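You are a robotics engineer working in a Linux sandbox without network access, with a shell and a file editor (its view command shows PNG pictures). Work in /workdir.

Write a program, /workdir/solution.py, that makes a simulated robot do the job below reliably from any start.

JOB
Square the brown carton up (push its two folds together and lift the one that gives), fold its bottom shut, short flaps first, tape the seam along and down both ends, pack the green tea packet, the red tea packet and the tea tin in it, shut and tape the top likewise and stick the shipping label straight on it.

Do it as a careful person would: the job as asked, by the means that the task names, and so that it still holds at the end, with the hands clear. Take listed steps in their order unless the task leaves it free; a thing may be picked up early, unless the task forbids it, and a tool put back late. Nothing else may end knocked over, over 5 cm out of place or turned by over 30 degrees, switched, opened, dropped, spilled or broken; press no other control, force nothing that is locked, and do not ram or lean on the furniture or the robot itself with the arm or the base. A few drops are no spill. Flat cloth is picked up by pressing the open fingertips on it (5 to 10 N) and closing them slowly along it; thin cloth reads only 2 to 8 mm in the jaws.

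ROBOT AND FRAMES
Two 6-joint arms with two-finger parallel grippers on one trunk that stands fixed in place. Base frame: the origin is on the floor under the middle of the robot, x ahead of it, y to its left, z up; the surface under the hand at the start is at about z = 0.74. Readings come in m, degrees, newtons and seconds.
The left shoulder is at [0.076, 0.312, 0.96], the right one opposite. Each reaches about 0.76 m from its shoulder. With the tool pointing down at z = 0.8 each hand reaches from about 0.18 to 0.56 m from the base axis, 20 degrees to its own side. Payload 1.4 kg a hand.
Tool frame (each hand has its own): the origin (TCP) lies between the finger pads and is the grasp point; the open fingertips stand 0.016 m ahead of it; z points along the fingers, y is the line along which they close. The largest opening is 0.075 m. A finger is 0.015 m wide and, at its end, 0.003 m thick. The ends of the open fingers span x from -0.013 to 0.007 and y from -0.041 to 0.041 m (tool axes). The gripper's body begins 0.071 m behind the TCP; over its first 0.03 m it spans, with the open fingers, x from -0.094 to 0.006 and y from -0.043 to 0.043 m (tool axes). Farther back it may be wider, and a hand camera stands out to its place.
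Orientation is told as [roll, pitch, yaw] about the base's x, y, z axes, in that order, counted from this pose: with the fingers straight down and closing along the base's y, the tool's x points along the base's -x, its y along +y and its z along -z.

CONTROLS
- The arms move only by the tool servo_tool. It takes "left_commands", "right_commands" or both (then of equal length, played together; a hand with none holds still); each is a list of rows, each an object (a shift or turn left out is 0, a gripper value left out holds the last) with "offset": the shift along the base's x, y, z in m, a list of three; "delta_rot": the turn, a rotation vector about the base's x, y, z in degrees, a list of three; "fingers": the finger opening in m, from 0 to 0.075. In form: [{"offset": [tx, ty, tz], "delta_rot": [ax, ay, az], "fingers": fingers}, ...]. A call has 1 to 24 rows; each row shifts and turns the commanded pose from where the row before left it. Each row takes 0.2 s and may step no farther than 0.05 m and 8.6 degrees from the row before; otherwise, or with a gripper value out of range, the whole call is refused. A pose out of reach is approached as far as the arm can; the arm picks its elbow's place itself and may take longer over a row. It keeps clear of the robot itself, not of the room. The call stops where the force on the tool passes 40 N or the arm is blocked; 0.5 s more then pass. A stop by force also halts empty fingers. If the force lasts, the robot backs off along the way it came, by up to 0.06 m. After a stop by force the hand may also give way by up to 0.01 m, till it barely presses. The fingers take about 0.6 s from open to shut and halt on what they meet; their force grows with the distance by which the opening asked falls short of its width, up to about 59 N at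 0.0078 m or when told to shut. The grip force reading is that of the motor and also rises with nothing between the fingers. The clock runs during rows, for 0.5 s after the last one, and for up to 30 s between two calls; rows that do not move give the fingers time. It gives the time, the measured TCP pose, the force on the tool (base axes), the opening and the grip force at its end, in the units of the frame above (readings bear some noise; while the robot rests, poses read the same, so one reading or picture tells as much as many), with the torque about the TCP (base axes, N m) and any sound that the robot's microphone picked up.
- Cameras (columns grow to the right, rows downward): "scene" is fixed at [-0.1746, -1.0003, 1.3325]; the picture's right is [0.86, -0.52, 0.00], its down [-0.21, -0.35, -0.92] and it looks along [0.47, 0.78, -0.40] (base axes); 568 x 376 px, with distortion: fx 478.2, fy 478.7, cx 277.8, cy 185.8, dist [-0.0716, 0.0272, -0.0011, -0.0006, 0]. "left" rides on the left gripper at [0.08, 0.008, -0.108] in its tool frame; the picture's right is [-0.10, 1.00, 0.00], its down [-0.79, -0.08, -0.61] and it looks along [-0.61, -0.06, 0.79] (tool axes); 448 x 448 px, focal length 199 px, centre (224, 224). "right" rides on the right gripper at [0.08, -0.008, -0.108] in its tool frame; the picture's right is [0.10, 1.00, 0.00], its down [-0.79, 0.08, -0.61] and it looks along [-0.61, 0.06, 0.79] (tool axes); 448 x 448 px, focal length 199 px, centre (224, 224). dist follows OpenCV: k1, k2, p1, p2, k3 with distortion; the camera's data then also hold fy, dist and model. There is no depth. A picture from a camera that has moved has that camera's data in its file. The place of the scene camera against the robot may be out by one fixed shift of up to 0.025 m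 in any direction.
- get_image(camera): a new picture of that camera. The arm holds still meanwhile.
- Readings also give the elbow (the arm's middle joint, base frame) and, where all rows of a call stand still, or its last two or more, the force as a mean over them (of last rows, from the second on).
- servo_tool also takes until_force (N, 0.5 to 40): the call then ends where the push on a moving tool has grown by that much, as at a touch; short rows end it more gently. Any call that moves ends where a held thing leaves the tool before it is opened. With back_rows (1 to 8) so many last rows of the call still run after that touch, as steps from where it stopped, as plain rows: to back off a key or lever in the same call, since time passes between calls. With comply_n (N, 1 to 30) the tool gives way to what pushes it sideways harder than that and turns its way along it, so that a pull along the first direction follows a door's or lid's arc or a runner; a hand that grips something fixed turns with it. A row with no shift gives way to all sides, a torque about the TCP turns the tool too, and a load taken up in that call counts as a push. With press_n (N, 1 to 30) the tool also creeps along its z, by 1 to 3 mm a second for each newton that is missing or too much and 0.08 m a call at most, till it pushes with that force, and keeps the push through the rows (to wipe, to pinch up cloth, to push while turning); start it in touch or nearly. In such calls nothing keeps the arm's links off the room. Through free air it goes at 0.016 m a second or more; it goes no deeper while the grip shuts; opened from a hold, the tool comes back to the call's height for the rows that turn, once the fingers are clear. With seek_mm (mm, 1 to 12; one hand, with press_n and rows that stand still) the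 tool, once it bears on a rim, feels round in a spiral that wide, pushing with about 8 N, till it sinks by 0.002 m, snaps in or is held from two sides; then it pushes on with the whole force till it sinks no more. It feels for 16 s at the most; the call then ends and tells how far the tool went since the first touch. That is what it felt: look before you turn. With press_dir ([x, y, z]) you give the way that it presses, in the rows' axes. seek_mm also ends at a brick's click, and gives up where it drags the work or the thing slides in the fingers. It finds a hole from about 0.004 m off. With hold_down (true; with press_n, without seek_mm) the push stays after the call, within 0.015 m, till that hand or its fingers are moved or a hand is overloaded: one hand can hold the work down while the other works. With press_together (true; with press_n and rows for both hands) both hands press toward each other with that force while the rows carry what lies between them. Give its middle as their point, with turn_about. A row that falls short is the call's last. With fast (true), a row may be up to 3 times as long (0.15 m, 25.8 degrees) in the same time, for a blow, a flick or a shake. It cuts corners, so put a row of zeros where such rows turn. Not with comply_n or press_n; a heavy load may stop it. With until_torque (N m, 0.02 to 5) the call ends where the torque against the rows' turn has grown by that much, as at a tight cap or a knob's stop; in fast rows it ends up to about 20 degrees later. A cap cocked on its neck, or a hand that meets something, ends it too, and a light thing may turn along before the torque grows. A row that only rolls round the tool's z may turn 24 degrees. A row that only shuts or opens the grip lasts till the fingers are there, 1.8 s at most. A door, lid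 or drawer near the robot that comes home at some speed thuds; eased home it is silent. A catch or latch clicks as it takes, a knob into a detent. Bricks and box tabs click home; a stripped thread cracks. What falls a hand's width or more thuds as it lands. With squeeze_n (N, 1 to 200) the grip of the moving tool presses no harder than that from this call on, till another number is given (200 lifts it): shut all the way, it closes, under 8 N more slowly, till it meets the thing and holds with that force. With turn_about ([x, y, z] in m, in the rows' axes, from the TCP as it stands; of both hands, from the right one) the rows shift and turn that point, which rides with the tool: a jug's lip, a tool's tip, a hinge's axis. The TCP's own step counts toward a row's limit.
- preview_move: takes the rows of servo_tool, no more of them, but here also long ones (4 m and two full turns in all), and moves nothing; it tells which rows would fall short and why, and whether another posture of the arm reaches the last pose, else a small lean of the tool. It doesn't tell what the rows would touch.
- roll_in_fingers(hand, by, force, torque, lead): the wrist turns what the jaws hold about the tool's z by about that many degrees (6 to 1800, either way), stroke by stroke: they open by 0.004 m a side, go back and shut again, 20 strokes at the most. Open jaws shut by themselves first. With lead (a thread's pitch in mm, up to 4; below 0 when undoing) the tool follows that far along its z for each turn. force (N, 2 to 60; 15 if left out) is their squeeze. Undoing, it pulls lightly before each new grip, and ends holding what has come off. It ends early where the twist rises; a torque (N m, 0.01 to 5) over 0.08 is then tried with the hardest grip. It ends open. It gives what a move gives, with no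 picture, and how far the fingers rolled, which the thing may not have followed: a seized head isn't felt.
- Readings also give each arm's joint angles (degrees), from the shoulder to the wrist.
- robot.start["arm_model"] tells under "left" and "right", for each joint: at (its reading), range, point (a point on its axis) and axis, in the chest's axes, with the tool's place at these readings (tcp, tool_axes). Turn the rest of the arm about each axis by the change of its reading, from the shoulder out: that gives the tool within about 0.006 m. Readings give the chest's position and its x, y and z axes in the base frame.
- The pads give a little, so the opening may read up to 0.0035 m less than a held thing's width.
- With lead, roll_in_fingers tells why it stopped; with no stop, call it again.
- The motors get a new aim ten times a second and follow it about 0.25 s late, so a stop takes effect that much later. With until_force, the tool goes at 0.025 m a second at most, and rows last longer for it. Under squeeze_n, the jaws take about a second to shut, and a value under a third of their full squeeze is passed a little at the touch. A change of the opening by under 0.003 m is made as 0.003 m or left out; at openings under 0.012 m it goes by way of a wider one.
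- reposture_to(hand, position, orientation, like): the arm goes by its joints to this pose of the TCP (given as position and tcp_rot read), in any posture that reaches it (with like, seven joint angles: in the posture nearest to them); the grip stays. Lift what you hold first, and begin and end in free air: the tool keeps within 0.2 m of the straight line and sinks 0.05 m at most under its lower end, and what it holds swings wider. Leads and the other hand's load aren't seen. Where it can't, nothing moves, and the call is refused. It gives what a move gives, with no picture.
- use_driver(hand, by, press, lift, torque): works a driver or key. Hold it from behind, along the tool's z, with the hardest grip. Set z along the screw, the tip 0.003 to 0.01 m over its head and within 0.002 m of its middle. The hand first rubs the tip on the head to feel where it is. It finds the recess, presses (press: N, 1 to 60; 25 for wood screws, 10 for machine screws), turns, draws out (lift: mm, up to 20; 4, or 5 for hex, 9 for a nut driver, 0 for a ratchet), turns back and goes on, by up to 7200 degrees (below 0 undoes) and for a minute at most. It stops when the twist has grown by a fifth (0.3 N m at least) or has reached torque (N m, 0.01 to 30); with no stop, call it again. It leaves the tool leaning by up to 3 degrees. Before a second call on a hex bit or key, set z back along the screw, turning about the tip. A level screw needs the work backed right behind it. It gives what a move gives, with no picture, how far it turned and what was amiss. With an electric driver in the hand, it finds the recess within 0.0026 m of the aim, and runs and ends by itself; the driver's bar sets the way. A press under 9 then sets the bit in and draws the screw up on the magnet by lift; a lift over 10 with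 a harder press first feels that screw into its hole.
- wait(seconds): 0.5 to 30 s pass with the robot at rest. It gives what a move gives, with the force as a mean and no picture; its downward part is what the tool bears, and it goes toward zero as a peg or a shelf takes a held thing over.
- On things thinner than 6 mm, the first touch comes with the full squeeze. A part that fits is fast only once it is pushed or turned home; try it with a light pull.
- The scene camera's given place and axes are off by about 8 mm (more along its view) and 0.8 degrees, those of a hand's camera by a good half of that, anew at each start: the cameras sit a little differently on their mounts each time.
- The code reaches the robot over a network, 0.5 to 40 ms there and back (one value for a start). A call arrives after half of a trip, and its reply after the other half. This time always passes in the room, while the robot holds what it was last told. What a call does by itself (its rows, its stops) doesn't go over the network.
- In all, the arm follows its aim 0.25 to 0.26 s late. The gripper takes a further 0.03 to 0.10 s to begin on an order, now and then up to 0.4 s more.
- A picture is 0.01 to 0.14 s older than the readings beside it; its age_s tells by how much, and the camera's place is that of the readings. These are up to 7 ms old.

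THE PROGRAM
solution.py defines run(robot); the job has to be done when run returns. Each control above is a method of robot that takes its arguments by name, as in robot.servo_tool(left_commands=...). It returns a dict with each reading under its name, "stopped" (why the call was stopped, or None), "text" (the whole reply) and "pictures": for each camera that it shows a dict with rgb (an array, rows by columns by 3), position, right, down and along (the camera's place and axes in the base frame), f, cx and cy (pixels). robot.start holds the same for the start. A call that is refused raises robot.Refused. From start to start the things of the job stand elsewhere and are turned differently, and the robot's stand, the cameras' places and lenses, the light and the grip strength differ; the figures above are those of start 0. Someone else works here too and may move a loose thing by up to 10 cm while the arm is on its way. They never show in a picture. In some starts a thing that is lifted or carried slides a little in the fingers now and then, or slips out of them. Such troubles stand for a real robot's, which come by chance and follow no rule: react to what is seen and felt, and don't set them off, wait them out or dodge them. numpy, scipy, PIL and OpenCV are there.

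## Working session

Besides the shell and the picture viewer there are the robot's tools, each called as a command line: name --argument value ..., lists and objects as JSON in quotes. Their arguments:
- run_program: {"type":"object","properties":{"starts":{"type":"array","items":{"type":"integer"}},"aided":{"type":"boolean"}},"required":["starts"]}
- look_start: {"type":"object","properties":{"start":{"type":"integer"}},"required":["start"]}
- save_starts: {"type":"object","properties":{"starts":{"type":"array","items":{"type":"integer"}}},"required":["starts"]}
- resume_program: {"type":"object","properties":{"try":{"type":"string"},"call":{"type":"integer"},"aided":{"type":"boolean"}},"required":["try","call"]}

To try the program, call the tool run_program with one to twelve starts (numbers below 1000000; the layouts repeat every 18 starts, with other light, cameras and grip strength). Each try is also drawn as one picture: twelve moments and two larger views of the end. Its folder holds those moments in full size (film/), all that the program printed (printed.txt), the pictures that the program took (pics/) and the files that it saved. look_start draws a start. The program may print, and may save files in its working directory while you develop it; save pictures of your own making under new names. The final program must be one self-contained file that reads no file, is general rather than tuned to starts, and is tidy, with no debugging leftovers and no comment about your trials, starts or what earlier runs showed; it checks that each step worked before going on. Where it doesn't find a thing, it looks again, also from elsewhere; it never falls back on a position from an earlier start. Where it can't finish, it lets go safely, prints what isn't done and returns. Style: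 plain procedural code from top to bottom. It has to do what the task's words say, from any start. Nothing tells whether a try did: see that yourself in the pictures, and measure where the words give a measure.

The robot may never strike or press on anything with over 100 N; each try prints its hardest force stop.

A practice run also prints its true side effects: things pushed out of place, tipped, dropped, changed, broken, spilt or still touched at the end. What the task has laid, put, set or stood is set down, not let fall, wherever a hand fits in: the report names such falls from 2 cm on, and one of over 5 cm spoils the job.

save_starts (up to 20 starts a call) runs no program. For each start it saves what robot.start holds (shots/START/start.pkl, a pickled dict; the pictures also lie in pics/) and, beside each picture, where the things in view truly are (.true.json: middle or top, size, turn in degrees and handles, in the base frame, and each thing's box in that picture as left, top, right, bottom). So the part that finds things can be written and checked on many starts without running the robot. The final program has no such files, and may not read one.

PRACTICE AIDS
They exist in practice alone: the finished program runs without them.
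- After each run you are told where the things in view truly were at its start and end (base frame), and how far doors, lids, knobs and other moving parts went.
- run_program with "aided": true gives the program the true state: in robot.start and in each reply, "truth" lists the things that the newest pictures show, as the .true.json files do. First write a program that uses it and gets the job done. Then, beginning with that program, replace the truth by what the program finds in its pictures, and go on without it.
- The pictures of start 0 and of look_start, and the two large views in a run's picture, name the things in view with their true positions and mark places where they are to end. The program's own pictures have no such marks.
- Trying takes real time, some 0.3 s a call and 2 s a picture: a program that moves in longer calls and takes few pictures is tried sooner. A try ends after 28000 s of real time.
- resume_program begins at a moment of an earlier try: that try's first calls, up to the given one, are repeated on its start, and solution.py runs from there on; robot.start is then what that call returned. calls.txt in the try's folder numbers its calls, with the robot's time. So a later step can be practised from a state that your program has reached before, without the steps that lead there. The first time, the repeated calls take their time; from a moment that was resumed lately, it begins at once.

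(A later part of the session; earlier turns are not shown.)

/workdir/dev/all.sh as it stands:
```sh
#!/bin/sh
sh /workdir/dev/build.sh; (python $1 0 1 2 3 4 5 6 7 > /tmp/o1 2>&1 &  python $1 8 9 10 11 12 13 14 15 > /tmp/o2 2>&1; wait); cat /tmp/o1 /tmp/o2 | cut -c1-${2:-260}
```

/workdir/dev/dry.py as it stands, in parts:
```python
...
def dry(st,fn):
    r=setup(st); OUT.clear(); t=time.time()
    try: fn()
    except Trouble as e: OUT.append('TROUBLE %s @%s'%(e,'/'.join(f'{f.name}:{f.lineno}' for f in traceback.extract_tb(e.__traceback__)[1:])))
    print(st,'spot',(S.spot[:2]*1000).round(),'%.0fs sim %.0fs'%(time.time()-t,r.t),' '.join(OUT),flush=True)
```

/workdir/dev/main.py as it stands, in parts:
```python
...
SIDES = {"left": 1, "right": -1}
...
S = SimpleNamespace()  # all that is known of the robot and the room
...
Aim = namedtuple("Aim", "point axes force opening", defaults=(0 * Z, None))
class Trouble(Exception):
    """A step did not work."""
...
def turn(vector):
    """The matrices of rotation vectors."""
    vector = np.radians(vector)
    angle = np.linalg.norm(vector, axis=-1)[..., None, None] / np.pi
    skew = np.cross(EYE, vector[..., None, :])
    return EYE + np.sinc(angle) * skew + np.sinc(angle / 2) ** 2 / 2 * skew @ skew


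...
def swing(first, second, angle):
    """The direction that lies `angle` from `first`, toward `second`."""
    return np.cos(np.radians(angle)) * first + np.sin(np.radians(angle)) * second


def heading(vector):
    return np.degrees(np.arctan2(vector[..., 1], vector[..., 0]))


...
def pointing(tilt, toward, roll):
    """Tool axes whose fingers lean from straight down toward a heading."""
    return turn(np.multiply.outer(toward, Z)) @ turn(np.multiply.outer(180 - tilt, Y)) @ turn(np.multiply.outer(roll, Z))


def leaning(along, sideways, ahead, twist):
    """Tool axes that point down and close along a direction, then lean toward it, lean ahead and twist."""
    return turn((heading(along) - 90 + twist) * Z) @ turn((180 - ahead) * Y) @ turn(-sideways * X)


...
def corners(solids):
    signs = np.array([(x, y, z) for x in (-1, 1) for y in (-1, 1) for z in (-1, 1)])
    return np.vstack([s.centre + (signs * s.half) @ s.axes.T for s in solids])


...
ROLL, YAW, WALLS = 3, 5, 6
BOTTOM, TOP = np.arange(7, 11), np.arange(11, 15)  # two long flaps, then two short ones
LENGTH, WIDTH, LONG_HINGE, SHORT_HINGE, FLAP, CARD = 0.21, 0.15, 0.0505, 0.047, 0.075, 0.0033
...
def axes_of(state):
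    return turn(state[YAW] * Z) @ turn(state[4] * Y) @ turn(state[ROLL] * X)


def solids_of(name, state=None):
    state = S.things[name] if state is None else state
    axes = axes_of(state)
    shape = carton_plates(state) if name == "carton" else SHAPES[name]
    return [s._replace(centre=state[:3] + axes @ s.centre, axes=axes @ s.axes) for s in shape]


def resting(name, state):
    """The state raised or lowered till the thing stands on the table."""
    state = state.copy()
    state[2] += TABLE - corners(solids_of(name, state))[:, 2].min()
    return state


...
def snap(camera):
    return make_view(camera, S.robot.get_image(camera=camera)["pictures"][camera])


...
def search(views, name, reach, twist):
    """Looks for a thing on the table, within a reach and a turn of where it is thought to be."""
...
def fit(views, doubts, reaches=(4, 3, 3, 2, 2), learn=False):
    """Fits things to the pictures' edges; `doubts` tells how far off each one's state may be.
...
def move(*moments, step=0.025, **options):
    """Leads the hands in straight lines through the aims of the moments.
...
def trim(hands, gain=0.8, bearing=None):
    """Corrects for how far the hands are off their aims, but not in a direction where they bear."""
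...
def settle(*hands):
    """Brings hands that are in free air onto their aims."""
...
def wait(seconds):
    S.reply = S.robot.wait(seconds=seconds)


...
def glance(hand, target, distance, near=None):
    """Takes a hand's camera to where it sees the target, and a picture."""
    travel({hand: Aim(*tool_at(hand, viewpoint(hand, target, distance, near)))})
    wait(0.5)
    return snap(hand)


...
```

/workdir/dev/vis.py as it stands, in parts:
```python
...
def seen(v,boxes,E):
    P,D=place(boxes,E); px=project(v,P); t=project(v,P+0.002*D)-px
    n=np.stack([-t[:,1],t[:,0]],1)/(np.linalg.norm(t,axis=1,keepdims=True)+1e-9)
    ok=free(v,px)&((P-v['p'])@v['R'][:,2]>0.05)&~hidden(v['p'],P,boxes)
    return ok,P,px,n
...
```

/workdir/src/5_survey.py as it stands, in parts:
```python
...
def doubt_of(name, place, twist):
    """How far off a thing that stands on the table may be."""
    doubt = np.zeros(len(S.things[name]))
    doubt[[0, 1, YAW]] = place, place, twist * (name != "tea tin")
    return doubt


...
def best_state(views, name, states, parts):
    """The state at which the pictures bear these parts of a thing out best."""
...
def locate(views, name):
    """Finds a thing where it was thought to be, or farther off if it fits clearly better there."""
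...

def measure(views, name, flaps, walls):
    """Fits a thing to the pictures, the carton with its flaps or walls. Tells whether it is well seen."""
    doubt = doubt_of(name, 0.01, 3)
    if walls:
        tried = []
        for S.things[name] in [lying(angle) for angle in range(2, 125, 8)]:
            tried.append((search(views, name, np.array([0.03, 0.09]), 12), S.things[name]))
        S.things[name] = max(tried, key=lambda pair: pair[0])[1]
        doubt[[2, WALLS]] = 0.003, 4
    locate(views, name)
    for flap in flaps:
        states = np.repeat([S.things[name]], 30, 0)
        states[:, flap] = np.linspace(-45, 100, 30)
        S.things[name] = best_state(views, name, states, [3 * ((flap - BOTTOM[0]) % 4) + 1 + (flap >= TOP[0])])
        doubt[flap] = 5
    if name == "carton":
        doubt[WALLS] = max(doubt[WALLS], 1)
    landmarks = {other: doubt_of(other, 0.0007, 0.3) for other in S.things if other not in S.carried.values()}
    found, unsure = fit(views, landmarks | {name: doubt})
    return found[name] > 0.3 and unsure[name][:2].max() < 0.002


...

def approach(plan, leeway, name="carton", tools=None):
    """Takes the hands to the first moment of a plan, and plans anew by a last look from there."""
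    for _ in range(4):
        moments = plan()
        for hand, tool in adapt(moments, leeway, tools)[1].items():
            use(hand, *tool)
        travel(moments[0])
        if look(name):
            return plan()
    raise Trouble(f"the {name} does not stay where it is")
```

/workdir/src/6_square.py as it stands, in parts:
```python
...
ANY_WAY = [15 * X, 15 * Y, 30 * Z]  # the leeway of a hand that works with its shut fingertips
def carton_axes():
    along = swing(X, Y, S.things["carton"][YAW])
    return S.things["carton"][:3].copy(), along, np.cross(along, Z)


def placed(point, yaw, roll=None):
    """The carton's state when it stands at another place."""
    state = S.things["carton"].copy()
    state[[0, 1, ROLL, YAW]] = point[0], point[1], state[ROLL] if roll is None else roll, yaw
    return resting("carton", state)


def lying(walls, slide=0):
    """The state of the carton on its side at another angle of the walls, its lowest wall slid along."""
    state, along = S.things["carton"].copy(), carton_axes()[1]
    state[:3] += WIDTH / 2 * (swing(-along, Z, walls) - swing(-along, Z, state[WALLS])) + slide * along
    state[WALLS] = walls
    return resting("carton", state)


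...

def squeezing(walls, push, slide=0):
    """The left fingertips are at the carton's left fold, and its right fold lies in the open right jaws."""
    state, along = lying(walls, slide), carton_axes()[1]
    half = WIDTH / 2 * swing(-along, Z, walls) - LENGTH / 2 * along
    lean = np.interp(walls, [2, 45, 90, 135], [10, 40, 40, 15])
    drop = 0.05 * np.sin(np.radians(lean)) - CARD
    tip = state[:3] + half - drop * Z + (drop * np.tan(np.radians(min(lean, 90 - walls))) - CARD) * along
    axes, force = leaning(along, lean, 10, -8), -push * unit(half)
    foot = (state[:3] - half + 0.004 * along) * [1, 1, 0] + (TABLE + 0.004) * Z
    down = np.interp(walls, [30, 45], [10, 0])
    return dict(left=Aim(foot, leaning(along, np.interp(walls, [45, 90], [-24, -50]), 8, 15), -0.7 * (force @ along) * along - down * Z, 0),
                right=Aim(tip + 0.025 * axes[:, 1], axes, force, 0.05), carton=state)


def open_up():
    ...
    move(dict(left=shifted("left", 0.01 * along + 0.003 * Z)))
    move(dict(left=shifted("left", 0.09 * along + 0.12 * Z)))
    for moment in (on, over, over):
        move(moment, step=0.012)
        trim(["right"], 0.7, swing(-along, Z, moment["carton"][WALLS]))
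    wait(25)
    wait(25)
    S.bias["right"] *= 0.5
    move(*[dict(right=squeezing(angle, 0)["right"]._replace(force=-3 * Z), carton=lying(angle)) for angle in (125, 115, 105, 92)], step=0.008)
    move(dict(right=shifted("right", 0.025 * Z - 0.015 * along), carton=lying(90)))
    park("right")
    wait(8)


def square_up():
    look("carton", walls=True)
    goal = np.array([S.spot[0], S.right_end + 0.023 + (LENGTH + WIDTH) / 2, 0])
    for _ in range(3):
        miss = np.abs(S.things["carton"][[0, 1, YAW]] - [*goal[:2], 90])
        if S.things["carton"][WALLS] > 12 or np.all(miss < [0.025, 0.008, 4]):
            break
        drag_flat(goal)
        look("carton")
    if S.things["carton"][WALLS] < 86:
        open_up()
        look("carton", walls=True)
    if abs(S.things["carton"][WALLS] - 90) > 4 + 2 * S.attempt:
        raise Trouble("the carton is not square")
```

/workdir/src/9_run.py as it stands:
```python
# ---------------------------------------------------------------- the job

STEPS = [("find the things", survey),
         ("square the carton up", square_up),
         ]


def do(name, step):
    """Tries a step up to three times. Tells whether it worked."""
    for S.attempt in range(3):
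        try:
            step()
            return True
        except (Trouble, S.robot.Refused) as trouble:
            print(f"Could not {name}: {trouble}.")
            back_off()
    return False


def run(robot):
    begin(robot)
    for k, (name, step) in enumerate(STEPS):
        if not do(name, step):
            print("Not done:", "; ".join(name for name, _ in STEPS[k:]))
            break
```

```bash
cd /workdir; python - <<'EOF'
p='src/6_square.py'; s=open(p).read()
s=s.replace("def squeezing(walls, push, slide=0):","def squeezing(walls, push, slide=0, most=40):")
s=s.replace("lean = np.interp(walls, [2, 45, 90, 135], [10, 40, 40, 15])","lean = np.interp(walls, [2, 45, 90, 135], [10, most, most, 15])")
s=s.replace('squeezing(angle, 0)["right"]._replace(force=-3 * Z)','squeezing(angle, 0, most=15)["right"]._replace(force=-3 * Z)')
s=s.replace('''def square_up():
    look("carton", walls=True)''','''def look_at_walls():
    look("carton", [lying(angle) for angle in range(2, 125, 8)])


def square_up():
    look_at_walls()''')
s=s.replace('        look("carton", walls=True)\n','        look_at_walls()\n')
open(p,'w').write(s)

p='src/5_survey.py'; s=open(p).read()
a=s.index('def measure('); b=s.index('def approach(')
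s=s[:a]+'''def measure(views, name, guesses, flaps):
    """Fits a thing to the pictures, the carton with some of its flaps. Tells whether it is well seen."""
    doubt, tried = doubt_of(name, 0.01, 3), []
    for guess in guesses:
        S.things[name] = guess.copy()
        tried.append((search(views, name, np.array([0.05, 0.09]), 15), S.things[name]))
    if tried:
        S.things[name] = max(tried, key=lambda pair: pair[0])[1]
    locate(views, name)
    for flap in flaps:
        states = np.repeat([S.things[name]], 30, 0)
        states[:, flap] = np.linspace(-45, 100, 30)
        S.things[name] = best_state(views, name, states, [3 * ((flap - BOTTOM[0]) % 4) + 1 + (flap >= TOP[0])])
        doubt[flap] = 5
    if name == "carton":
        doubt[[2, WALLS]] = 0.002, 3
    landmarks = {other: doubt_of(other, 0.0007, 0.3) for other in S.things if other not in S.carried.values()}
    found, unsure = fit(views, landmarks | {name: doubt})
    if name == "carton":
        S.things[name] = resting(name, S.things[name])
    return found[name] > 0.3 and unsure[name][:2].max() < 0.002


def look(name, guesses=(), flaps=()):
    """Finds a thing again, if need be from elsewhere. Tells whether it and the hands stayed put."""
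    before = S.things[name].copy()
    wait(0.5)
    views = [snap(camera) for camera in ("scene", *SIDES)]
    if measure(views, name, guesses, flaps):
        return np.linalg.norm(S.things[name][:2] - before[:2]) < 0.015 and abs(S.things[name][YAW] - before[YAW]) < 8
    for hand in ("right", "left"):
        if hand not in S.carried:
            S.things[name] = before.copy()
            views.append(glance(hand, corners(solids_of(name)).mean(0), 0.35))
            if measure(views, name, guesses, flaps):
                return False
    S.things[name] = before
    raise Trouble(f"the {name} was not found")


'''+s[b:]
open(p,'w').write(s)
EOF
cat > src/7_fold.py <<'EOF'
# ---------------------------------------------------------------- turning and folding the carton

def pinching(state, hold, gap, push, lean, rise=0):
    """The shut fingertips of both hands are at the same point of the two short walls."""
    axes, moment = axes_of(state), dict(carton=state)
    for hand, side in SIDES.items():
        point = state[:3] + axes @ (hold + side * np.array([LENGTH / 2 + CARD + gap, -0.003, 0])) + rise * Z
        moment[hand] = Aim(point, turn(lean * axes[:, 0]) @ pointing(90, state[YAW] - 90 - side * 35, 0), -side * push * axes[:, 0], 0)
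    return moment


def carrying(goal, hold, push):
    """The moments of taking the carton to a new state. Held off its middle, it swings a quarter turn."""
    start = S.things["carton"].copy()
    goal = np.r_[goal[:WALLS], start[WALLS:]]
    shares = np.linspace(0, 1, 7)[1:]
    states = [resting("carton", start + share * (goal - start)) for share in shares]
    first, last = (state[:3] + axes_of(state) @ hold for state in (start, goal))
    swings = goal[ROLL] != start[ROLL]
    top = np.r_[last[:2], max(state[2] + (axes_of(state) @ hold)[2] for state in states) + (0.015 if swings else 0.003)]
    moments = [pinching(start, hold, 0.05, 0, 45, 0.1), pinching(start, hold, 0.018, 0, 35), pinching(start, hold, 0, push, 35)]
    for share, state in zip(shares, states):
        state[:3] = first + share * (top - first) - axes_of(state) @ hold
        moments.append(pinching(state, hold, 0, push, 35 + 35 * swings * share))
    lean = 35 + 35 * swings
    return moments + [pinching(goal, hold, 0, push, lean), pinching(goal, hold, 0.025, 0, lean), pinching(goal, hold, 0.055, 0, 45, 0.08)]


def carry(goal, hold, push):
    _, beside, pinch, *way, down, loose, away = approach(lambda: carrying(goal, hold, push), dict.fromkeys(SIDES, ANY_WAY))
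    move(beside)
    settle(*SIDES)
    move(pinch, step=0.008)
    move(*way, step=0.01)
    trim(SIDES, 0.7, axes_of(goal)[:, 0])
    move(down, step=0.006)
    move(loose, step=0.008)
    move(away)


def turn_over(roll, place):
    """Tumbles the carton away from the robot, quarter by quarter, till it has this roll."""
    for _ in range(5):
        state = S.things["carton"]
        latest = np.ceil(state[ROLL] / 90) * 90
        look("carton", [placed(state, state[YAW], angle) for angle in (latest, latest - 90)])
        state, across = S.things["carton"], carton_axes()[2]
        if state[ROLL] == roll:
            return
        hold = -0.035 * across if state[ROLL] % 180 else -0.05 * across - 0.011 * Z
        carry(placed(place, 89, state[ROLL] + 90), hold @ axes_of(state), 5)
    raise Trouble("the carton does not turn over")


def upper_flaps():
    return BOTTOM if S.things["carton"][ROLL] == 180 else TOP


def folding(long, angle, reach, gap=0, push=0):
    """Each hand's shut fingertips are on one of a pair of upper flaps."""
    centre, along, across = carton_axes()
    moment = dict(carton=S.things["carton"].copy())
    moment["carton"][upper_flaps()[:2] if long else upper_flaps()[2:]] = angle
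    for hand, side in SIDES.items():
        if long:
            out, hinge = -side * across, LONG_HINGE * Z - side * (WIDTH / 2 * across - 0.003 * along)
            axes = turn(-25 * along) @ pointing(50, heading(-side * along), -side * 30)
        else:
            out, hinge = side * along, SHORT_HINGE * Z + side * LENGTH / 2 * along
            axes = turn(-20 * along) @ pointing(32, heading(-side * along), -side * 10)
        normal = swing(out, Z, angle)
        moment[hand] = Aim(centre + hinge + reach * swing(Z, -out, angle) + (0.0045 + gap) * normal, axes, -push * normal, 0)
    return moment


def fold_short_flaps():
    """Folds the short flaps on into the carton and holds them, so that they spring back to level."""
    deepest, seconds = (140, 20) if S.things["carton"][ROLL] == 180 else (128, 30)

    def plan():
        return ([folding(False, 0, 0.075, 0.05), folding(False, 0, 0.055, 0.015)]
                + [folding(False, angle, 0.055 - angle / 14000, push=2) for angle in (0, 30, 60, 90, 115, deepest)]
                + [folding(False, angle, 0.045) for angle in (115, 90, 70)] + [folding(False, 60, 0.05, 0.02), folding(False, 0, 0.11, 0.02)])

    _, beside, *rest = approach(plan, dict.fromkeys(SIDES, ANY_WAY))
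    move(beside)
    settle(*SIDES)
    for moments in (rest[:4], rest[4:6], rest[5:6]):
        move(*moments, step=0.012)
        trim(SIDES, 0.6)
    wait(seconds)
    move(*rest[6:], step=0.012)
    flaps = upper_flaps()[2:]
    S.things["carton"][flaps] = 80
    look("carton", flaps=flaps)
    if S.things["carton"][flaps].min() < 65:
        raise Trouble("a short flap stands up again")


def fold_long_flaps():
    """Folds the long flaps down and holds them, so that they spring back only half way."""
    def plan():
        return ([folding(True, 0, 0.11, 0.03), folding(True, 0, 0.06, 0.015)]
                + [folding(True, angle, np.interp(angle, [50, 90], [0.06, 0.052]), push=min(1.5 + angle / 10, 6))
                   for angle in (0, 12, 24, 36, 48, 60, 72, 84, 91)]
                + [folding(True, angle, 0.055, push=2) for angle in (70, 50, 30)] + [folding(True, 20, 0.055, 0.02), folding(True, 0, 0.11, 0.03)])

    _, beside, *rest = approach(plan, dict.fromkeys(SIDES, ANY_WAY))
    move(beside)
    settle(*SIDES)
    for moment in rest[:9]:
        move(moment, step=0.012)
        trim(SIDES, 0.6)
    wait(15)
    S.bias = {hand: 0.3 * bias for hand, bias in S.bias.items()}
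    move(*rest[9:], step=0.012)
    flaps = upper_flaps()[:2]
    S.things["carton"][flaps] = 53
    look("carton", flaps=flaps)
    if S.things["carton"][flaps].min() < 42:
        raise Trouble("a long flap stands up again")


EOF
python - <<'EOF'
p='/workdir/src/9_run.py'; s=open(p).read()
s=s.replace('''square_up),
''','''square_up),
         ("turn its bottom up", lambda: turn_over(180, S.spot)),
         ("fold the short bottom flaps", fold_short_flaps),
         ("fold the long bottom flaps", fold_long_flaps),
''')
open(p,'w').write(s)
EOF
cat > /tmp/d2.py <<'EOF'
import sys; sys.path.insert(0,'/workdir/dev')
from dry import *
def f():
    for n,s in STEPS[1:]: s()
for st in map(int,sys.argv[1:]): dry(st,f)
EOF
sh dev/all.sh /tmp/d2.py
```

```text
0 spot [ 420. -160.] 4s sim 192s 
1 spot [ 420. -232.] 3s sim 192s 
2 spot [ 420. -160.] 5s sim 192s 
3 spot [ 420. -221.] 3s sim 190s 
4 spot [ 480. -332.] 12s sim 197s fold_short_flaps:c14
5 spot [ 420. -160.] 6s sim 194s open_up:c4
6 spot [ 420. -281.] 5s sim 193s fold_short_flaps:c4
7 spot [ 370. -176.] 4s sim 194s 
8 spot [ 420. -160.] 4s sim 192s 
9 spot [ 425. -264.] 6s sim 193s fold_short_flaps:c3
10 spot [ 412. -201.] 3s sim 193s 
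11 spot [ 424. -183.] 3s sim 194s 
12 spot [ 420. -230.] 4s sim 192s 
13 spot [ 382. -226.] 3s sim 192s 
14 spot [ 439. -196.] 6s sim 194s 
15 spot [ 420. -178.] 3s sim 191s 
```

run_program --starts '[0,4,7,16]' --aided true

```text
start 0: the program ran to its end; ended at 195 s after 139 calls; force stops 1, the hardest at 40 N; side effects: order carton is still touched; order carton back is still touched; picture: runs/049_start0/film.png
truly, at the start (base frame, m): brown carton middle [0.43, -0.141, 0.742], turned -91.0 degrees; tea packet middle [0.379, 0.246, 0.768], turned -91.0 degrees; brown carton inside top [0.385, -0.141, 0.818], turned -91.0 degrees; tea packet middle [0.376, 0.084, 0.768], turned -91.0 degrees; tea tin middle [0.378, 0.165, 0.768], turned -91.0 degrees; shipping label middle [0.548, 0.162, 0.823], turned -91.0 degrees; brown carton left bottom flap middle [0.345, -0.11, 0.748], turned to 0.0 degrees (shut 90.0, open 0.0); brown carton front bottom flap middle [0.341, -0.14, 0.742], turned to 0.0 degrees (shut 90.0, open 0.0); brown carton left wall middle [0.43, -0.111, 0.748], turned to 2.0 degrees (shut 90.0, open 0.0); brown carton back bottom flap middle [0.339, -0.29, 0.751], turned to 0.0 degrees (shut 90.0, open 0.0); brown carton left top flap middle [0.515, -0.112, 0.748], turned to 0.0 degrees (shut 90.0, open 0.0); brown carton back wall middle [0.427, -0.291, 0.751], turned to 178.0 degrees (shut 90.0, open 0.0); brown carton right bottom flap middle [0.342, -0.32, 0.744], turned to -0.0 degrees (shut 90.0, open 0.0); brown carton front top flap middle [0.519, -0.143, 0.742], turned to 0.0 degrees (shut 90.0, open 0.0); brown carton right wall middle [0.427, -0.321, 0.744], turned to 2.0 degrees (shut 90.0, open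 0.0); brown carton back top flap middle [0.516, -0.292, 0.751], turned to 0.0 degrees (shut 90.0, open 0.0)
truly, at the end (base frame, m): brown carton middle [0.426, -0.091, 0.787], turned -91.0 degrees; tea packet middle [0.379, 0.246, 0.768], turned -91.0 degrees; brown carton inside top [0.412, -0.09, 0.875], turned -91.0 degrees; tea packet middle [0.375, 0.089, 0.768], turned -89.0 degrees; tea tin middle [0.378, 0.165, 0.768], turned -91.0 degrees; shipping label middle [0.548, 0.162, 0.823], turned -91.0 degrees; brown carton right wall middle [0.424, -0.271, 0.79], turned to 2.0 degrees (shut 90.0, open 0.0); brown carton left wall middle [0.429, -0.061, 0.793], turned to 2.0 degrees (shut 90.0, open 0.0); brown carton back wall middle [0.427, -0.241, 0.796], turned to 178.0 degrees (shut 90.0, open 0.0); brown carton right bottom flap middle [0.345, -0.27, 0.821], turned to 0.1 degrees (shut 90.0, open 0.0); brown carton left bottom flap middle [0.349, -0.06, 0.824], turned to 0.2 degrees (shut 90.0, open 0.0); brown carton back bottom flap middle [0.344, -0.239, 0.828], turned to 0.3 degrees (shut 90.0, open 0.0); brown carton right top flap middle [0.503, -0.272, 0.759], turned to 0.0 degrees (shut 90.0, open 0.0); brown carton left top flap middle [0.508, -0.062, 0.762], turned to 0.2 degrees (shut 90.0, open 0.0); brown carton back top flap middle [0.51, -0.242, 0.764], turned to 0.4 degrees (shut 90.0, open 0.0); brown carton front bottom flap middle [0.343, -0.09, 0.819], turned to 0.2 degrees (shut 90.0, open 0.0)
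truly, parts that move: brown carton left bottom flap turns from 90 (shut) to 0 (open) degrees: 0 at the start, 0 to 0.2 on the way, 0.2 at the end; brown carton front bottom flap turns from 90 (shut) to 0 (open) degrees: 0 at the start, 0 to 0.2 on the way, 0.2 at the end; brown carton left wall turns from 90 (shut) to 0 (open) degrees: 2 at the start, 2 to 2.1 on the way, 2 at the end; brown carton back bottom flap turns from 90 (shut) to 0 (open) degrees: 0 at the start, 0 to 0.6 on the way, 0.3 at the end; brown carton left top flap turns from 90 (shut) to 0 (open) degrees: 0 at the start, 0 to 0.4 on the way, 0.2 at the end; brown carton back wall turns from 90 (shut) to 0 (open) degrees: 178 at the start, 177.9 to 178 on the way, 178 at the end; brown carton right bottom flap turns from 90 (shut) to 0 (open) degrees: -0 at the start, -0.2 to 0.1 on the way, 0.1 at the end; brown carton front top flap turns from 90 (shut) to 0 (open) degrees: 0 at the start, -0.1 to 0.3 on the way, 0 at the end
Could not square the carton up: the arm was stopped: stopped in row 3 (left hand): the force on the tool passed its limit at 40 N (the readings are from after the stop); the commanded pose is now the measured one.
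Could not square the carton up: the carton was not found.
Could not square the carton up: the arm was stopped: stopped in row 2 (right hand): the arm was blocked (hand on something outside); the commanded pose is now the measured one.

start 4: the program ran to its end; ended at 232 s after 175 calls; force stops 2, the hardest at 52 N; side effects: none; picture: runs/049_start4/film.png
truly, at the start (base frame, m): tea packet middle [0.468, 0.041, 0.768], turned -87.0 degrees; brown carton inside top [0.496, -0.276, 0.818], turned -103.0 degrees; tea packet middle [0.476, -0.121, 0.768], turned -87.0 degrees; tea tin middle [0.472, -0.04, 0.768], turned -87.0 degrees; shipping label middle [0.642, -0.032, 0.823], turned -87.0 degrees; brown carton left bottom flap middle [0.463, -0.238, 0.748], turned to 0.0 degrees (shut 90.0, open 0.0); brown carton front bottom flap middle [0.453, -0.266, 0.742], turned to 0.0 degrees (shut 90.0, open 0.0); brown carton back bottom flap middle [0.42, -0.413, 0.751], turned to 0.0 degrees (shut 90.0, open 0.0); brown carton left wall middle [0.546, -0.257, 0.748], turned to 2.0 degrees (shut 90.0, open 0.0); brown carton right bottom flap middle [0.417, -0.443, 0.744], turned to -0.0 degrees (shut 90.0, open 0.0); brown carton back wall middle [0.506, -0.432, 0.751], turned to 178.0 degrees (shut 90.0, open 0.0); brown carton right wall middle [0.5, -0.462, 0.744], turned to 2.0 degrees (shut 90.0, open 0.0); brown carton left top flap middle [0.629, -0.275, 0.748], turned to 0.0 degrees (shut 90.0, open 0.0); tea towel middle [0.579, 0.196, 0.768], its own corners [[0.587, 0.295, 0.749], [0.687, 0.252, 0.745], [0.643, 0.196, 0.775], [0.463, 0.204, 0.745]], 17% lying open; brown carton front top flap middle [0.626, -0.305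, 0.742], turned to 0.0 degrees (shut 90.0, open 0.0); parts board middle [0.572, -0.035, 0.744], turned -87.0 degrees
truly, at the end (base frame, m): brown carton middle [0.47, -0.279, 0.742], turned -96.0 degrees; tea packet middle [0.468, 0.041, 0.768], turned -87.0 degrees; brown carton inside top [0.426, -0.274, 0.818], turned -96.0 degrees; tea packet middle [0.479, -0.103, 0.768], turned -92.0 degrees; tea tin middle [0.472, -0.04, 0.768], turned -87.0 degrees; shipping label middle [0.642, -0.032, 0.823], turned -87.0 degrees; brown carton left bottom flap middle [0.389, -0.239, 0.754], turned to 0.1 degrees (shut 90.0, open 0.0); brown carton left wall middle [0.474, -0.249, 0.754], turned to 6.5 degrees (shut 90.0, open 0.0); brown carton back wall middle [0.454, -0.427, 0.763], turned to 173.5 degrees (shut 90.0, open 0.0); brown carton back bottom flap middle [0.365, -0.417, 0.762], turned to 0.3 degrees (shut 90.0, open 0.0); brown carton front bottom flap middle [0.382, -0.269, 0.742], turned to 0.3 degrees (shut 90.0, open 0.0); brown carton right wall middle [0.45, -0.458, 0.75], turned to 6.5 degrees (shut 90.0, open 0.0); brown carton right bottom flap middle [0.366, -0.448, 0.75], turned to -0.1 degrees (shut 90.0, open 0.0); brown carton back top flap middle [0.542, -0.437, 0.762], turned to 0.4 degrees (shut 90.0, open 0.0); brown carton left top flap middle [0.558, -0.258, 0.754], turned to -0.0 degrees (shut 90.0, open 0.0); brown carton right top flap middle [0.535, -0.467, 0.75], turned to -0.2 degrees (shut 90.0, open 0.0)
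truly, parts that move: brown carton left bottom flap turns from 90 (shut) to 0 (open) degrees: 0 at the start, 0 to 0.2 on the way, 0.1 at the end; brown carton front bottom flap turns from 90 (shut) to 0 (open) degrees: 0 at the start, 0 to 0.4 on the way, 0.3 at the end; brown carton back bottom flap turns from 90 (shut) to 0 (open) degrees: 0 at the start, 0 to 0.4 on the way, 0.3 at the end; brown carton left wall turns from 90 (shut) to 0 (open) degrees: 2 at the start, 2 to 35 on the way, 6.5 at the end; brown carton right bottom flap turns from 90 (shut) to 0 (open) degrees: -0 at the start, -0.2 to 0.1 on the way, -0.1 at the end; brown carton back wall turns from 90 (shut) to 0 (open) degrees: 178 at the start, 145 to 178 on the way, 173.5 at the end; brown carton right wall turns from 90 (shut) to 0 (open) degrees: 2 at the start, 2 to 35 on the way, 6.5 at the end; brown carton left top flap turns from 90 (shut) to 0 (open) degrees: 0 at the start, 0 to 0.1 on the way, -0 at the end
Could not square the carton up: the arm was stopped: stopped in row 4 (left hand): the force on the tool passed its limit at 50 N (the readings are from after the stop); the commanded pose is now the measured one.
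Could not square the carton up: the arm was stopped: stopped in row 3 (left hand): the force on the tool passed its limit at 52 N (the readings are from after the stop); the commanded pose is now the measured one.
Could not square the carton up: the carton was not found.

start 7: the program ran to its end; ended at 245 s after 201 calls; force stops 1, the hardest at 40 N; side effects: order carton is still touched; picture: runs/049_start7/film.png
truly, at the start (base frame, m): brown carton middle [0.418, -0.145, 0.742], turned -108.0 degrees; tea packet middle [0.29, 0.197, 0.768], turned -90.0 degrees; brown carton inside top [0.376, -0.132, 0.818], turned -108.0 degrees; tea packet middle [0.29, 0.035, 0.768], turned -90.0 degrees; tea tin middle [0.29, 0.116, 0.768], turned -90.0 degrees; shipping label middle [0.46, 0.116, 0.823], turned -90.0 degrees; brown carton left bottom flap middle [0.347, -0.091, 0.748], turned to 0.0 degrees (shut 90.0, open 0.0); brown carton front bottom flap middle [0.334, -0.118, 0.742], turned to 0.0 degrees (shut 90.0, open 0.0); parts board middle [0.39, 0.116, 0.744], turned -90.0 degrees; brown carton left wall middle [0.428, -0.117, 0.748], turned to 2.0 degrees (shut 90.0, open 0.0); label feeder middle [0.486, 0.116, 0.785], turned -90.0 degrees; brown carton back bottom flap middle [0.288, -0.261, 0.751], turned to 0.0 degrees (shut 90.0, open 0.0); brown carton back wall middle [0.373, -0.288, 0.751], turned to 178.0 degrees (shut 90.0, open 0.0); brown carton left top flap middle [0.508, -0.142, 0.748], turned to 0.0 degrees (shut 90.0, open 0.0); brown carton right bottom flap middle [0.283, -0.291, 0.744], turned to -0.0 degrees (shut 90.0, open 0.0); brown carton front top flap middle [0.503, -0.172, 0.742], turned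 to 0.0 degrees (shut 90.0, open 0.0)
truly, at the end (base frame, m): brown carton middle [0.38, -0.148, 0.765], turned -95.0 degrees; tea packet middle [0.29, 0.197, 0.768], turned -90.0 degrees; brown carton inside top [0.334, -0.16, 0.84], turned -95.0 degrees; tea packet middle [0.29, 0.035, 0.768], turned -90.0 degrees; tea tin middle [0.29, 0.116, 0.768], turned -90.0 degrees; shipping label middle [0.46, 0.116, 0.823], turned -90.0 degrees; brown carton left wall middle [0.382, -0.121, 0.791], turned to 12.4 degrees (shut 90.0, open 0.0); brown carton right wall middle [0.364, -0.325, 0.742], turned to 12.4 degrees (shut 90.0, open 0.0); brown carton back wall middle [0.366, -0.298, 0.768], turned to 167.6 degrees (shut 90.0, open 0.0); brown carton left bottom flap middle [0.297, -0.113, 0.791], turned to 0.0 degrees (shut 90.0, open 0.0); brown carton right bottom flap middle [0.279, -0.317, 0.742], turned to 0.0 degrees (shut 90.0, open 0.0); brown carton left top flap middle [0.467, -0.128, 0.791], turned to 0.0 degrees (shut 90.0, open 0.0); brown carton back bottom flap middle [0.278, -0.29, 0.768], turned to 0.0 degrees (shut 90.0, open 0.0); brown carton right top flap middle [0.448, -0.332, 0.742], turned to 0.2 degrees (shut 90.0, open 0.0); brown carton back top flap middle [0.455, -0.306, 0.768], turned to 0.0 degrees (shut 90.0, open 0.0); brown carton front bottom flap middle [0.291, -0.14, 0.765], turned to 0.2 degrees (shut 90.0, open 0.0)
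truly, parts that move: brown carton left bottom flap turns from 90 (shut) to 0 (open) degrees: 0 at the start, 0 to 0 on the way, 0 at the end; brown carton front bottom flap turns from 90 (shut) to 0 (open) degrees: 0 at the start, 0 to 0.3 on the way, 0.2 at the end; brown carton left wall turns from 90 (shut) to 0 (open) degrees: 2 at the start, 2 to 43.8 on the way, 12.4 at the end; brown carton back bottom flap turns from 90 (shut) to 0 (open) degrees: 0 at the start, 0 to 0 on the way, 0 at the end; brown carton back wall turns from 90 (shut) to 0 (open) degrees: 178 at the start, 136.2 to 178 on the way, 167.6 at the end; brown carton left top flap turns from 90 (shut) to 0 (open) degrees: 0 at the start, 0 to 0 on the way, 0 at the end; brown carton right bottom flap turns from 90 (shut) to 0 (open) degrees: -0 at the start, -0 to 0.1 on the way, 0 at the end; brown carton front top flap turns from 90 (shut) to 0 (open) degrees: 0 at the start, 0 to 0.1 on the way, 0.1 at the end
Could not square the carton up: the arm was stopped: stopped in row 3 (left hand): the force on the tool passed its limit at 40 N (the readings are from after the stop); the commanded pose is now the measured one.
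Could not square the carton up: the carton was not found.
Could not square the carton up: the arm was stopped: stopped in row 1 (right hand): the arm was blocked; the commanded pose is now the measured one.

start 16: the program ran to its end; ended at 201 s after 151 calls; force stops 1, the hardest at 40 N; side effects: order carton is still touched; picture: runs/049_start16/film.png
truly, at the start (base frame, m): brown carton middle [0.395, -0.126, 0.742], turned -86.0 degrees; tea packet middle [0.328, 0.244, 0.768], turned -87.0 degrees; brown carton inside top [0.35, -0.129, 0.818], turned -86.0 degrees; tea packet middle [0.337, 0.083, 0.768], turned -87.0 degrees; tea tin middle [0.332, 0.164, 0.768], turned -87.0 degrees; shipping label middle [0.502, 0.174, 0.823], turned -87.0 degrees; brown carton left bottom flap middle [0.308, -0.101, 0.748], turned to 0.0 degrees (shut 90.0, open 0.0); parts board middle [0.432, 0.169, 0.744], turned -87.0 degrees; brown carton front bottom flap middle [0.306, -0.132, 0.742], turned to 0.0 degrees (shut 90.0, open 0.0); brown carton left wall middle [0.393, -0.096, 0.748], turned to 2.0 degrees (shut 90.0, open 0.0); label feeder middle [0.528, 0.175, 0.785], turned -87.0 degrees; tea towel middle [0.429, 0.396, 0.768], its own corners [[0.437, 0.495, 0.749], [0.537, 0.453, 0.745], [0.493, 0.396, 0.775], [0.313, 0.404, 0.745]], 17% lying open; washing tub middle [0.446, 0.415, 0.77], turned -90.0 degrees; brown carton back bottom flap middle [0.315, -0.281, 0.751], turned to 0.0 degrees (shut 90.0, open 0.0); brown carton left top flap middle [0.478, -0.091, 0.748], turned to 0.0 degrees (shut 90.0, open 0.0); brown carton front top flap middle [0.484, -0.121, 0.742], turned to 0.0 degrees (shut 90.0, open 0.0)
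truly, at the end (base frame, m): brown carton middle [0.413, -0.093, 0.773], turned -92.0 degrees; tea packet middle [0.328, 0.244, 0.768], turned -87.0 degrees; brown carton inside top [0.368, -0.103, 0.849], turned -92.0 degrees; tea packet middle [0.336, 0.086, 0.768], turned -85.0 degrees; tea tin middle [0.332, 0.164, 0.768], turned -87.0 degrees; shipping label middle [0.502, 0.174, 0.823], turned -87.0 degrees; brown carton left wall middle [0.414, -0.065, 0.784], turned to 2.0 degrees (shut 90.0, open 0.0); brown carton right wall middle [0.406, -0.272, 0.75], turned to 2.0 degrees (shut 90.0, open 0.0); brown carton back wall middle [0.407, -0.243, 0.761], turned to 178.0 degrees (shut 90.0, open 0.0); brown carton left bottom flap middle [0.329, -0.061, 0.784], turned to 0.3 degrees (shut 90.0, open 0.0); brown carton right top flap middle [0.49, -0.275, 0.75], turned to 0.3 degrees (shut 90.0, open 0.0); brown carton left top flap middle [0.499, -0.068, 0.784], turned to 0.3 degrees (shut 90.0, open 0.0); brown carton back top flap middle [0.495, -0.247, 0.761], turned to 0.0 degrees (shut 90.0, open 0.0); brown carton right bottom flap middle [0.321, -0.268, 0.75], turned to 0.3 degrees (shut 90.0, open 0.0); brown carton front bottom flap middle [0.324, -0.09, 0.773], turned to 0.1 degrees (shut 90.0, open 0.0); brown carton back bottom flap middle [0.318, -0.239, 0.761], turned to 0.0 degrees (shut 90.0, open 0.0)
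truly, parts that move: brown carton left bottom flap turns from 90 (shut) to 0 (open) degrees: 0 at the start, 0 to 0.4 on the way, 0.3 at the end; brown carton front bottom flap turns from 90 (shut) to 0 (open) degrees: 0 at the start, 0 to 0.1 on the way, 0.1 at the end; brown carton left wall turns from 90 (shut) to 0 (open) degrees: 2 at the start, 2 to 2.1 on the way, 2 at the end; brown carton back bottom flap turns from 90 (shut) to 0 (open) degrees: 0 at the start, 0 to 0.2 on the way, 0 at the end; brown carton left top flap turns from 90 (shut) to 0 (open) degrees: 0 at the start, 0 to 0.3 on the way, 0.3 at the end; brown carton front top flap turns from 90 (shut) to 0 (open) degrees: 0 at the start, 0 to 0.1 on the way, 0 at the end; brown carton back wall turns from 90 (shut) to 0 (open) degrees: 178 at the start, 177.9 to 178 on the way, 178 at the end; brown carton right bottom flap turns from 90 (shut) to 0 (open) degrees: -0 at the start, -0 to 0.3 on the way, 0.3 at the end
Could not square the carton up: the arm was stopped: stopped in row 3 (left hand): the force on the tool passed its limit at 40 N (the readings are from after the stop); the commanded pose is now the measured one.
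Could not square the carton up: the carton was not found.
Could not square the carton up: the arm was stopped: stopped in row 2 (right hand): the arm was blocked; the commanded pose is now the measured one.
```

```bash
cd /workdir; cat > dev/lg.sh <<'EOF'
#!/bin/sh
# lg.sh run pattern [n] : log lines from the first match of pattern on
sed 's/square_up\///; s/ p-\?0 / /g' /workdir/runs/$1/log.txt | grep -v " pic \|/wait\|settle" | awk "/$2/{f=1} f" | if [ -z "$4" ]; then sed 's/\[[-0-9nan ]*|[-0-9nan ]*\]//g'; else cat; fi | cut -c1-190 | head -${3:-20}
EOF
sh dev/lg.sh 049_start0 open_up.move 12; sh dev/lg.sh 049_start7 open_up.move 16;  sh dev/lg.sh 049_start4 open_up.move 14
```

```text
[71 122s] open_up/move l e=[-4 -1  0]/1 F=[0 0 2] g0 r e=[-2  2  0]/1 F=[-3  0  1] g50 (429 -188 746) r90 y89.9 w2.0 
[75 125s] open_up/move l e=[-1  2  0]/1 F=[-2  0  2] g0 r e=[ 0 -2  2]/0 F=[-1  0  1] g50 (429 -188 746) r90 y89.9 w2.0 
[76 126s] open_up/move l e=[-3  2 -3]/1 F=[-2  1  9] g0 r e=[ 0 11  1]/3 F=[-2 -2  1] g50 (430 -181 746) r90 y89.1 w2.0 
[77 127s] open_up/move l e=[-3  0 -2]/1 F=[ 1  6 13] g0 r e=[3 4 0]/2 F=[  2 -11  -1] g51 (432 -180 747) r90 y89.7 w2.0 
[78 128s] open_up/move l e=[-4 -1 -2]/1 F=[ 0 10  9] g0 r e=[4 3 0]/1 F=[  0 -16  -2] g51 (432 -179 748) r90 y89.8 w2.0 
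[79 129s] open_up/move l e=[-4 -1 -1]/1 F=[ 0 16 10] g0 r e=[ 0  2 -1]/1 F=[  3 -20  -2] g51 (431 -178 748) r90 y89.2 w2.0 
[80 130s] open_up/move l e=[-4  0 -1]/2 F=[-3 19 10] g0 r e=[-1  3 -1]/1 F=[  4 -21  -1] g52 (430 -176 749) r90 p1 y89.1 w2.0 
[81 131s] open_up/move l e=[-4 -1 -1]/2 F=[3 8 6] g0 r e=[-3  9  0]/2 F=[  2 -14  -2] g51 (429 -161 753) r90 p2 y89.0 w2.0 
[82 132s] open_up/move l e=[-4  1 -2]/2 F=[-4  9  8] g0 r e=[-3  5  0]/2 F=[ 0 -9 -2] g51 (428 -160 758) r90 p4 y88.9 w2.0 
[83 133s] open_up/move l e=[-4  2 -2]/2 F=[-2  6 10] g0 r e=[-1 -3 -3]/2 F=[  1 -10  -1] g51 (429 -159 763) r90 p5 y89.2 w2.0 
[84 134s] open_up/move l e=[-4  3 -3]/1 F=[ 0  6 12] g0 r e=[  1 -14  -7]/4 F=[  1 -10  -1] g51 (431 -158 769) r90 p7 y89.7 w2.0 
[85 135s] open_up/move l e=[-2  5 -1]/2 F=[1 9 5] g0 r e=[  5 -16  -8]/5 F=[ 2 -8  8] g50 (435 -148 794) r90 p15 y90.9 w2.0 
[103 148s] open_up/move l e=[-3  0  5]/1 F=[0 0 2] g0 r e=[-3  4  1]/1 F=[0 0 1] g50 (388 -244 746) r90 y77.0 w2.0 
[107 152s] open_up/move l e=[0 1 0]/1 F=[0 2 2] g0 r e=[-2  0  0]/1 F=[-1  1  3] g50 (388 -244 747) r90 p-1 y77.1 w2.0 
[108 153s] open_up/move l e=[-2  0 -3]/1 F=[-3  5 14] g0 r e=[ 3 10  0]/3 F=[ 2 -4  0] g50 (391 -236 746) r90 y76.8 w2.0 
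[109 154s] open_up/move l e=[-3 -2 -2]/1 F=[-1 10 13] g0 r e=[5 2 0]/2 F=[ -1 -13   0] g50 (393 -236 747) r90 y77.7 w2.0 
[110 155s] open_up/move l e=[-4 -3 -2]/1 F=[ 3 10 14] g0 r e=[ 1  2 -1]/1 F=[ -4 -15  -1] g52 (392 -235 747) r90 y77.3 w2.0 
[111 156s] open_up/move l e=[-5 -4 -1]/1 F=[ 7 12 13] g0 r e=[-1  1 -1]/1 F=[ -4 -18  -2] g52 (391 -235 748) r90 y76.9 w2.0 
[112 157s] open_up/move l e=[-6 -5 -1]/1 F=[ 7 17 12] g0 r e=[-2  2 -1]/1 F=[ -4 -21  -3] g52 (391 -234 748) r90 y76.7 w2.0 
[113 158s] open_up/move l e=[-5 -7 -1]/2 F=[ 6  8 10] g0 r e=[-1  4 -1]/1 F=[ -1 -16  -2] g52 (393 -226 752) r90 p2 y76.7 w2.0 
[114 159s] open_up/move l e=[-4 -6 -1]/1 F=[ 1  8 10] g0 r e=[-1 -1 -1]/1 F=[ -3 -12  -3] g51 (393 -225 757) r90 p3 y76.9 w2.0 
[115 160s] open_up/move l e=[-4 -3 -2]/1 F=[ 1  6 12] g0 r e=[ 1 -7 -2]/2 F=[ -2 -11  -1] g51 (396 -224 764) r90 p4 y77.4 w5.5 
[116 161s] open_up/move l e=[-3 -2 -2]/1 F=[-2  6  8] g0 r e=[  0 -16  -6]/5 F=[ -1 -11  -1] g51 (397 -221 770) r90 p3 y77.6 w13.3 
[117 162s] open_up/move l e=[-1 -1  0]/1 F=[-5  8  0] g0 r e=[0 2 3]/1 F=[ 0 -5  1] g50 (399 -203 797) r90 y77.0 w43.8 
[118 163s] open_up/move l e=[1 3 0]/1 F=[2 5 3] g0 r e=[0 5 4]/2 F=[ 1 -1  0] g50 (395 -223 819) r90 p14 y76.8 w26.9 
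[119 165s] ##   STOP stopped in row 3 (left hand): the force on the tool passed its limit at 40 N (the readings are from after the 
[119 165s] open_up/move l e=[ 6 13  0]/3 F=[-2  2  0] g0 r e=[-2 -1 -3]/1 F=[-1  0  2] g50 (392 -236 827) r90 p18 y76.3 w24.5 
[119 165s] ## PRINT Could not square the carton up: the arm was stopped: stopped in row 3 (left hand): the force on the tool passed its limit at 40 N (the readings are from after the stop); 
[104 151s] open_up/move l e=[-1  2 -1]/1 F=[-2  2  2] g0 r e=[-1  4  1]/1 F=[0 0 1] g50 (489 -398 746) r90 y81.7 w2.0 
[108 154s] open_up/move l e=[ 2 -1  5]/1 F=[ 1 -3  1] g0 r e=[-2 -1  3]/1 F=[-6  3 10] g50 (489 -398 747) r90 p-1 y82.0 w2.0 
[109 156s] open_up/move l e=[-5 -4 -1]/2 F=[-1  5 12] g0 r e=[-1 -7  1]/2 F=[ -5 -10  12] g50 (489 -397 747) r90 p-2 y82.0 w2.0 
[110 157s] open_up/move l e=[-6 -6  0]/2 F=[-4 11 13] g0 r e=[-1  0  0]/1 F=[-8 -5 12] g50 (489 -397 747) r90 p-1 y82.0 w2.0 
[111 158s] open_up/move l e=[-7 -8  0]/2 F=[-1 12 12] g0 r e=[ 4 15  0]/4 F=[-6 -8 10] g50 (489 -397 747) r90 p-1 y82.1 w2.0 
[112 159s] open_up/move l e=[-7 -9  1]/3 F=[ 4  6 11] g0 r e=[ 7  4 -2]/3 F=[ -2 -21   2] g51 (491 -396 747) r90 p-1 y82.6 w2.0 
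[113 160s] open_up/move l e=[ -8 -10   3]/3 F=[ 7  8 10] g0 r e=[12  1  0]/3 F=[ -3 -26  -2] g52 (494 -396 749) r90 p-1 y83.6 w2.0 
[114 161s] open_up/move l e=[ -8 -13   3]/3 F=[6 3 7] g0 r e=[-4  0 -4]/3 F=[ -1 -20  -2] g52 (486 -390 751) r90 y81.2 w2.0 
[115 162s] open_up/move l e=[ -8 -11   2]/3 F=[4 3 7] g0 r e=[-11  -5  -7]/5 F=[ -3 -11   0] g51 (483 -390 755) r90 p1 y80.1 w2.0 
[116 163s] open_up/move l e=[-7 -9  0]/3 F=[1 2 9] g0 r e=[ -8 -13  -7]/6 F=[ -3 -11  -1] g51 (485 -389 761) r91 p3 y81.0 w2.0 
[117 164s] open_up/move l e=[-7 -8  0]/3 F=[0 2 9] g0 r e=[ -7 -25 -11]/9 F=[  0 -14  -1] g51 (487 -388 767) r91 p5 y81.3 w2.0 
[118 165s] open_up/move l e=[0 1 4]/1 F=[0 5 4] g0 r e=[ -2 -44 -19]/14 F=[  1 -18   0] g51 (494 -377 775) r91 p8 y82.0 w2.0 
[119 167s] ##   STOP stopped in row 4 (left hand): the force on the tool passed its limit at 50 N (the readings are from after the 
[119 167s] open_up/move l e=[ 6 29  3]/8 F=[-1  3  2] g0 r e=[ 14 -21  11]/6 F=[ 1 -3  2] g50 (506 -372 808) r90 p20 y84.4 w2.0 
```

```bash
cd /workdir; for s in 0 4 5 7 9; do echo "-- $s"; grep -B0 "open_up/move" runs/048_start$s/log.txt | grep -v settle | sed 's/\[[-0-9nan ]*|[-0-9nan ]*\]//g; s/.*open_up\/move//; s/ g0//g; s/r90 //' | sed -n '3,8p' | cut -c1-140; done; python - <<'EOF'
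import sys; sys.path.insert(0,'/workdir/dev')
from main import *
for a,t in((8,15),(0,15),(0,30),(8,0)):
    R=leaning(Y,-35,a,t); P=np.array([(x,y,0) for x in(-0.0075,0.0075) for y in(-0.003,0.003)])@R.T; P[:,2]-=P[:,2].min(); print(a,t,(P[np.argsort(P[:,1])]*1000).round(1).tolist())
EOF
```

```text
-- 0
 l e=[-4  7 -1]/2 F=[-6 10 29] r e=[ 1 -1  0]/0 F=[0 0 2] (429 -190 746) p-0 y89.5 w2.0 
 l e=[-5  4  1]/1 F=[-6 14 25] r e=[ 0  7 -2]/1 F=[ 2 -6 -3] (430 -178 746) p-0 y88.9 w2.0 
 l e=[-5  3  2]/1 F=[-4 17 23] r e=[-1  3 -2]/1 F=[  4 -13  -2] (430 -178 747) p0 y88.8 w2.0 
 l e=[-5  2  2]/1 F=[-1 18 23] r e=[1 2 0]/0 F=[  2 -17  -1] (431 -178 750) p1 y89.2 w2.0 
 l e=[-5  1  2]/2 F=[-4 22 20] r e=[3 2 0]/1 F=[  0 -23   0] (432 -178 751) p1 y89.5 w2.0 
 l e=[-5  1  3]/2 F=[-2 20 21] r e=[2 3 1]/1 F=[  0 -28   1] (431 -177 752) p-0 y89.3 w6.3 
-- 4
 l e=[-6  4  1]/2 F=[-8  9 23] r e=[0 1 5]/1 F=[0 0 1] (493 -395 746) p-0 y81.7 w2.0 
 l e=[-8  2  2]/2 F=[-6 10 22] r e=[ 3 -1  2]/1 F=[-3 -3  1] (494 -392 746) p-0 y81.8 w2.0 
 l e=[-8  0  2]/2 F=[-3 10 23] r e=[3 7 0]/2 F=[-3 -6  1] (495 -386 746) p-0 y81.9 w2.0 
 l e=[-7 -1  4]/2 F=[-1 11 19] r e=[ 3  3 -2]/1 F=[ -1 -17  -1] (496 -386 746) p-0 y81.5 w2.0 
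 l e=[-3 -2  5]/1 F=[-2 21 16] r e=[ 3  4 -3]/1 F=[ -1 -22  -2] (499 -384 747) p0 y80.5 w2.0 
 l e=[0 0 6]/0 F=[ 6 17 16] r e=[ 4  7 -1]/1 F=[ -6 -26  -1] (502 -379 749) p1 y79.8 w2.0 
-- 5
 l e=[-5  8  1]/2 F=[-4  6 24] r e=[-2 -1  1]/1 F=[-1  0  2] (439 -185 746) p-0 y93.3 w2.0 
 l e=[-6  6  1]/2 F=[-4  9 23] r e=[ 0  6 -1]/1 F=[ 3 -4  0] (439 -174 746) p-0 y93.2 w2.0 
 l e=[-6  5  2]/2 F=[-2 10 21] r e=[-1  5 -1]/0 F=[  5 -12  -2] (439 -172 747) p0 y93.1 w2.0 
 l e=[-7  3  3]/2 F=[-3 15 18] r e=[1 3 0]/1 F=[  1 -18  -1] (440 -172 749) p1 y93.4 w2.0 
 l e=[-7  2  3]/2 F=[ 2 14 20] r e=[2 2 0]/1 F=[  5 -24   0] (440 -172 750) p1 y93.7 w2.0 
 l e=[-7  2  4]/2 F=[ 0 18 16] r e=[4 4 0]/1 F=[  4 -28   0] (441 -170 751) p-0 y94.0 w5.4 
-- 7
 l e=[-4  9  0]/2 F=[-2  7 21] r e=[-1  1  0]/0 F=[ 1 -1  2] (389 -233 746) p-0 y76.9 w2.0 
 l e=[-6  7  0]/2 F=[ 3 10 22] r e=[ 2  7 -1]/2 F=[ 2 -6 -2] (393 -220 747) p0 y76.7 w2.0 
 l e=[-7  5  1]/2 F=[ 0 15 21] r e=[0 2 0]/2 F=[  1 -13  -2] (394 -219 748) p1 y76.7 w2.0 
 l e=[-7  4  1]/2 F=[-2 19 20] r e=[1 1 0]/1 F=[ -3 -15  -2] (394 -219 749) p1 y76.9 w2.0 
 l e=[-8  4  2]/2 F=[ 1 21 18] r e=[0 2 0]/0 F=[ -3 -20  -2] (394 -219 750) p1 y76.9 w2.0 
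 l e=[-8  2  2]/2 F=[ 6 21 18] r e=[ 0  2 -1]/0 F=[ -5 -24   0] (395 -218 751) p-0 y77.0 w5.5 
-- 9
 l e=[-2  7  0]/2 F=[-4  5 24] r e=[-1  0  2]/0 F=[0 0 2] (437 -284 746) p-0 y90.4 w2.0 
 l e=[-3  4  1]/2 F=[-5 12 22] r e=[ 0 -2 -1]/1 F=[ 2 -7  4] (437 -283 746) p-0 y90.4 w2.0 
 l e=[-4  3  2]/2 F=[ 0 12 22] r e=[-1 14 -1]/4 F=[-4 -3  1] (438 -270 747) p0 y90.2 w2.0 
 l e=[-4  2  2]/1 F=[-4 18 19] r e=[ 5  3 -3]/2 F=[  4 -18  -2] (440 -270 747) p0 y90.8 w2.0 
 l e=[-5  1  3]/2 F=[ 1 16 21] r e=[ 6  2 -2]/2 F=[  2 -20  -2] (440 -270 749) p1 y91.0 w2.0 
 l e=[-5  0  4]/2 F=[-4 24 17] r e=[5 2 1]/1 F=[  3 -25   0] (440 -270 751) p-0 y90.9 w5.4 
8 15 [[-6.8, -4.4, 3.4], [7.6, -0.5, 5.5], [-7.6, 0.5, 0.0], [6.8, 4.4, 2.1]]
0 15 [[-6.6, -4.3, 3.4], [7.9, -0.4, 3.4], [-7.9, 0.4, 0.0], [6.6, 4.3, 0.0]]
0 30 [[-5.3, -5.9, 3.4], [-7.7, -1.6, 0.0], [7.7, 1.6, 3.4], [5.3, 5.9, 0.0]]
8 0 [[7.2, -2.5, 5.5], [-7.7, -2.5, 3.4], [7.7, 2.5, 2.1], [-7.2, 2.5, 0.0]]
```

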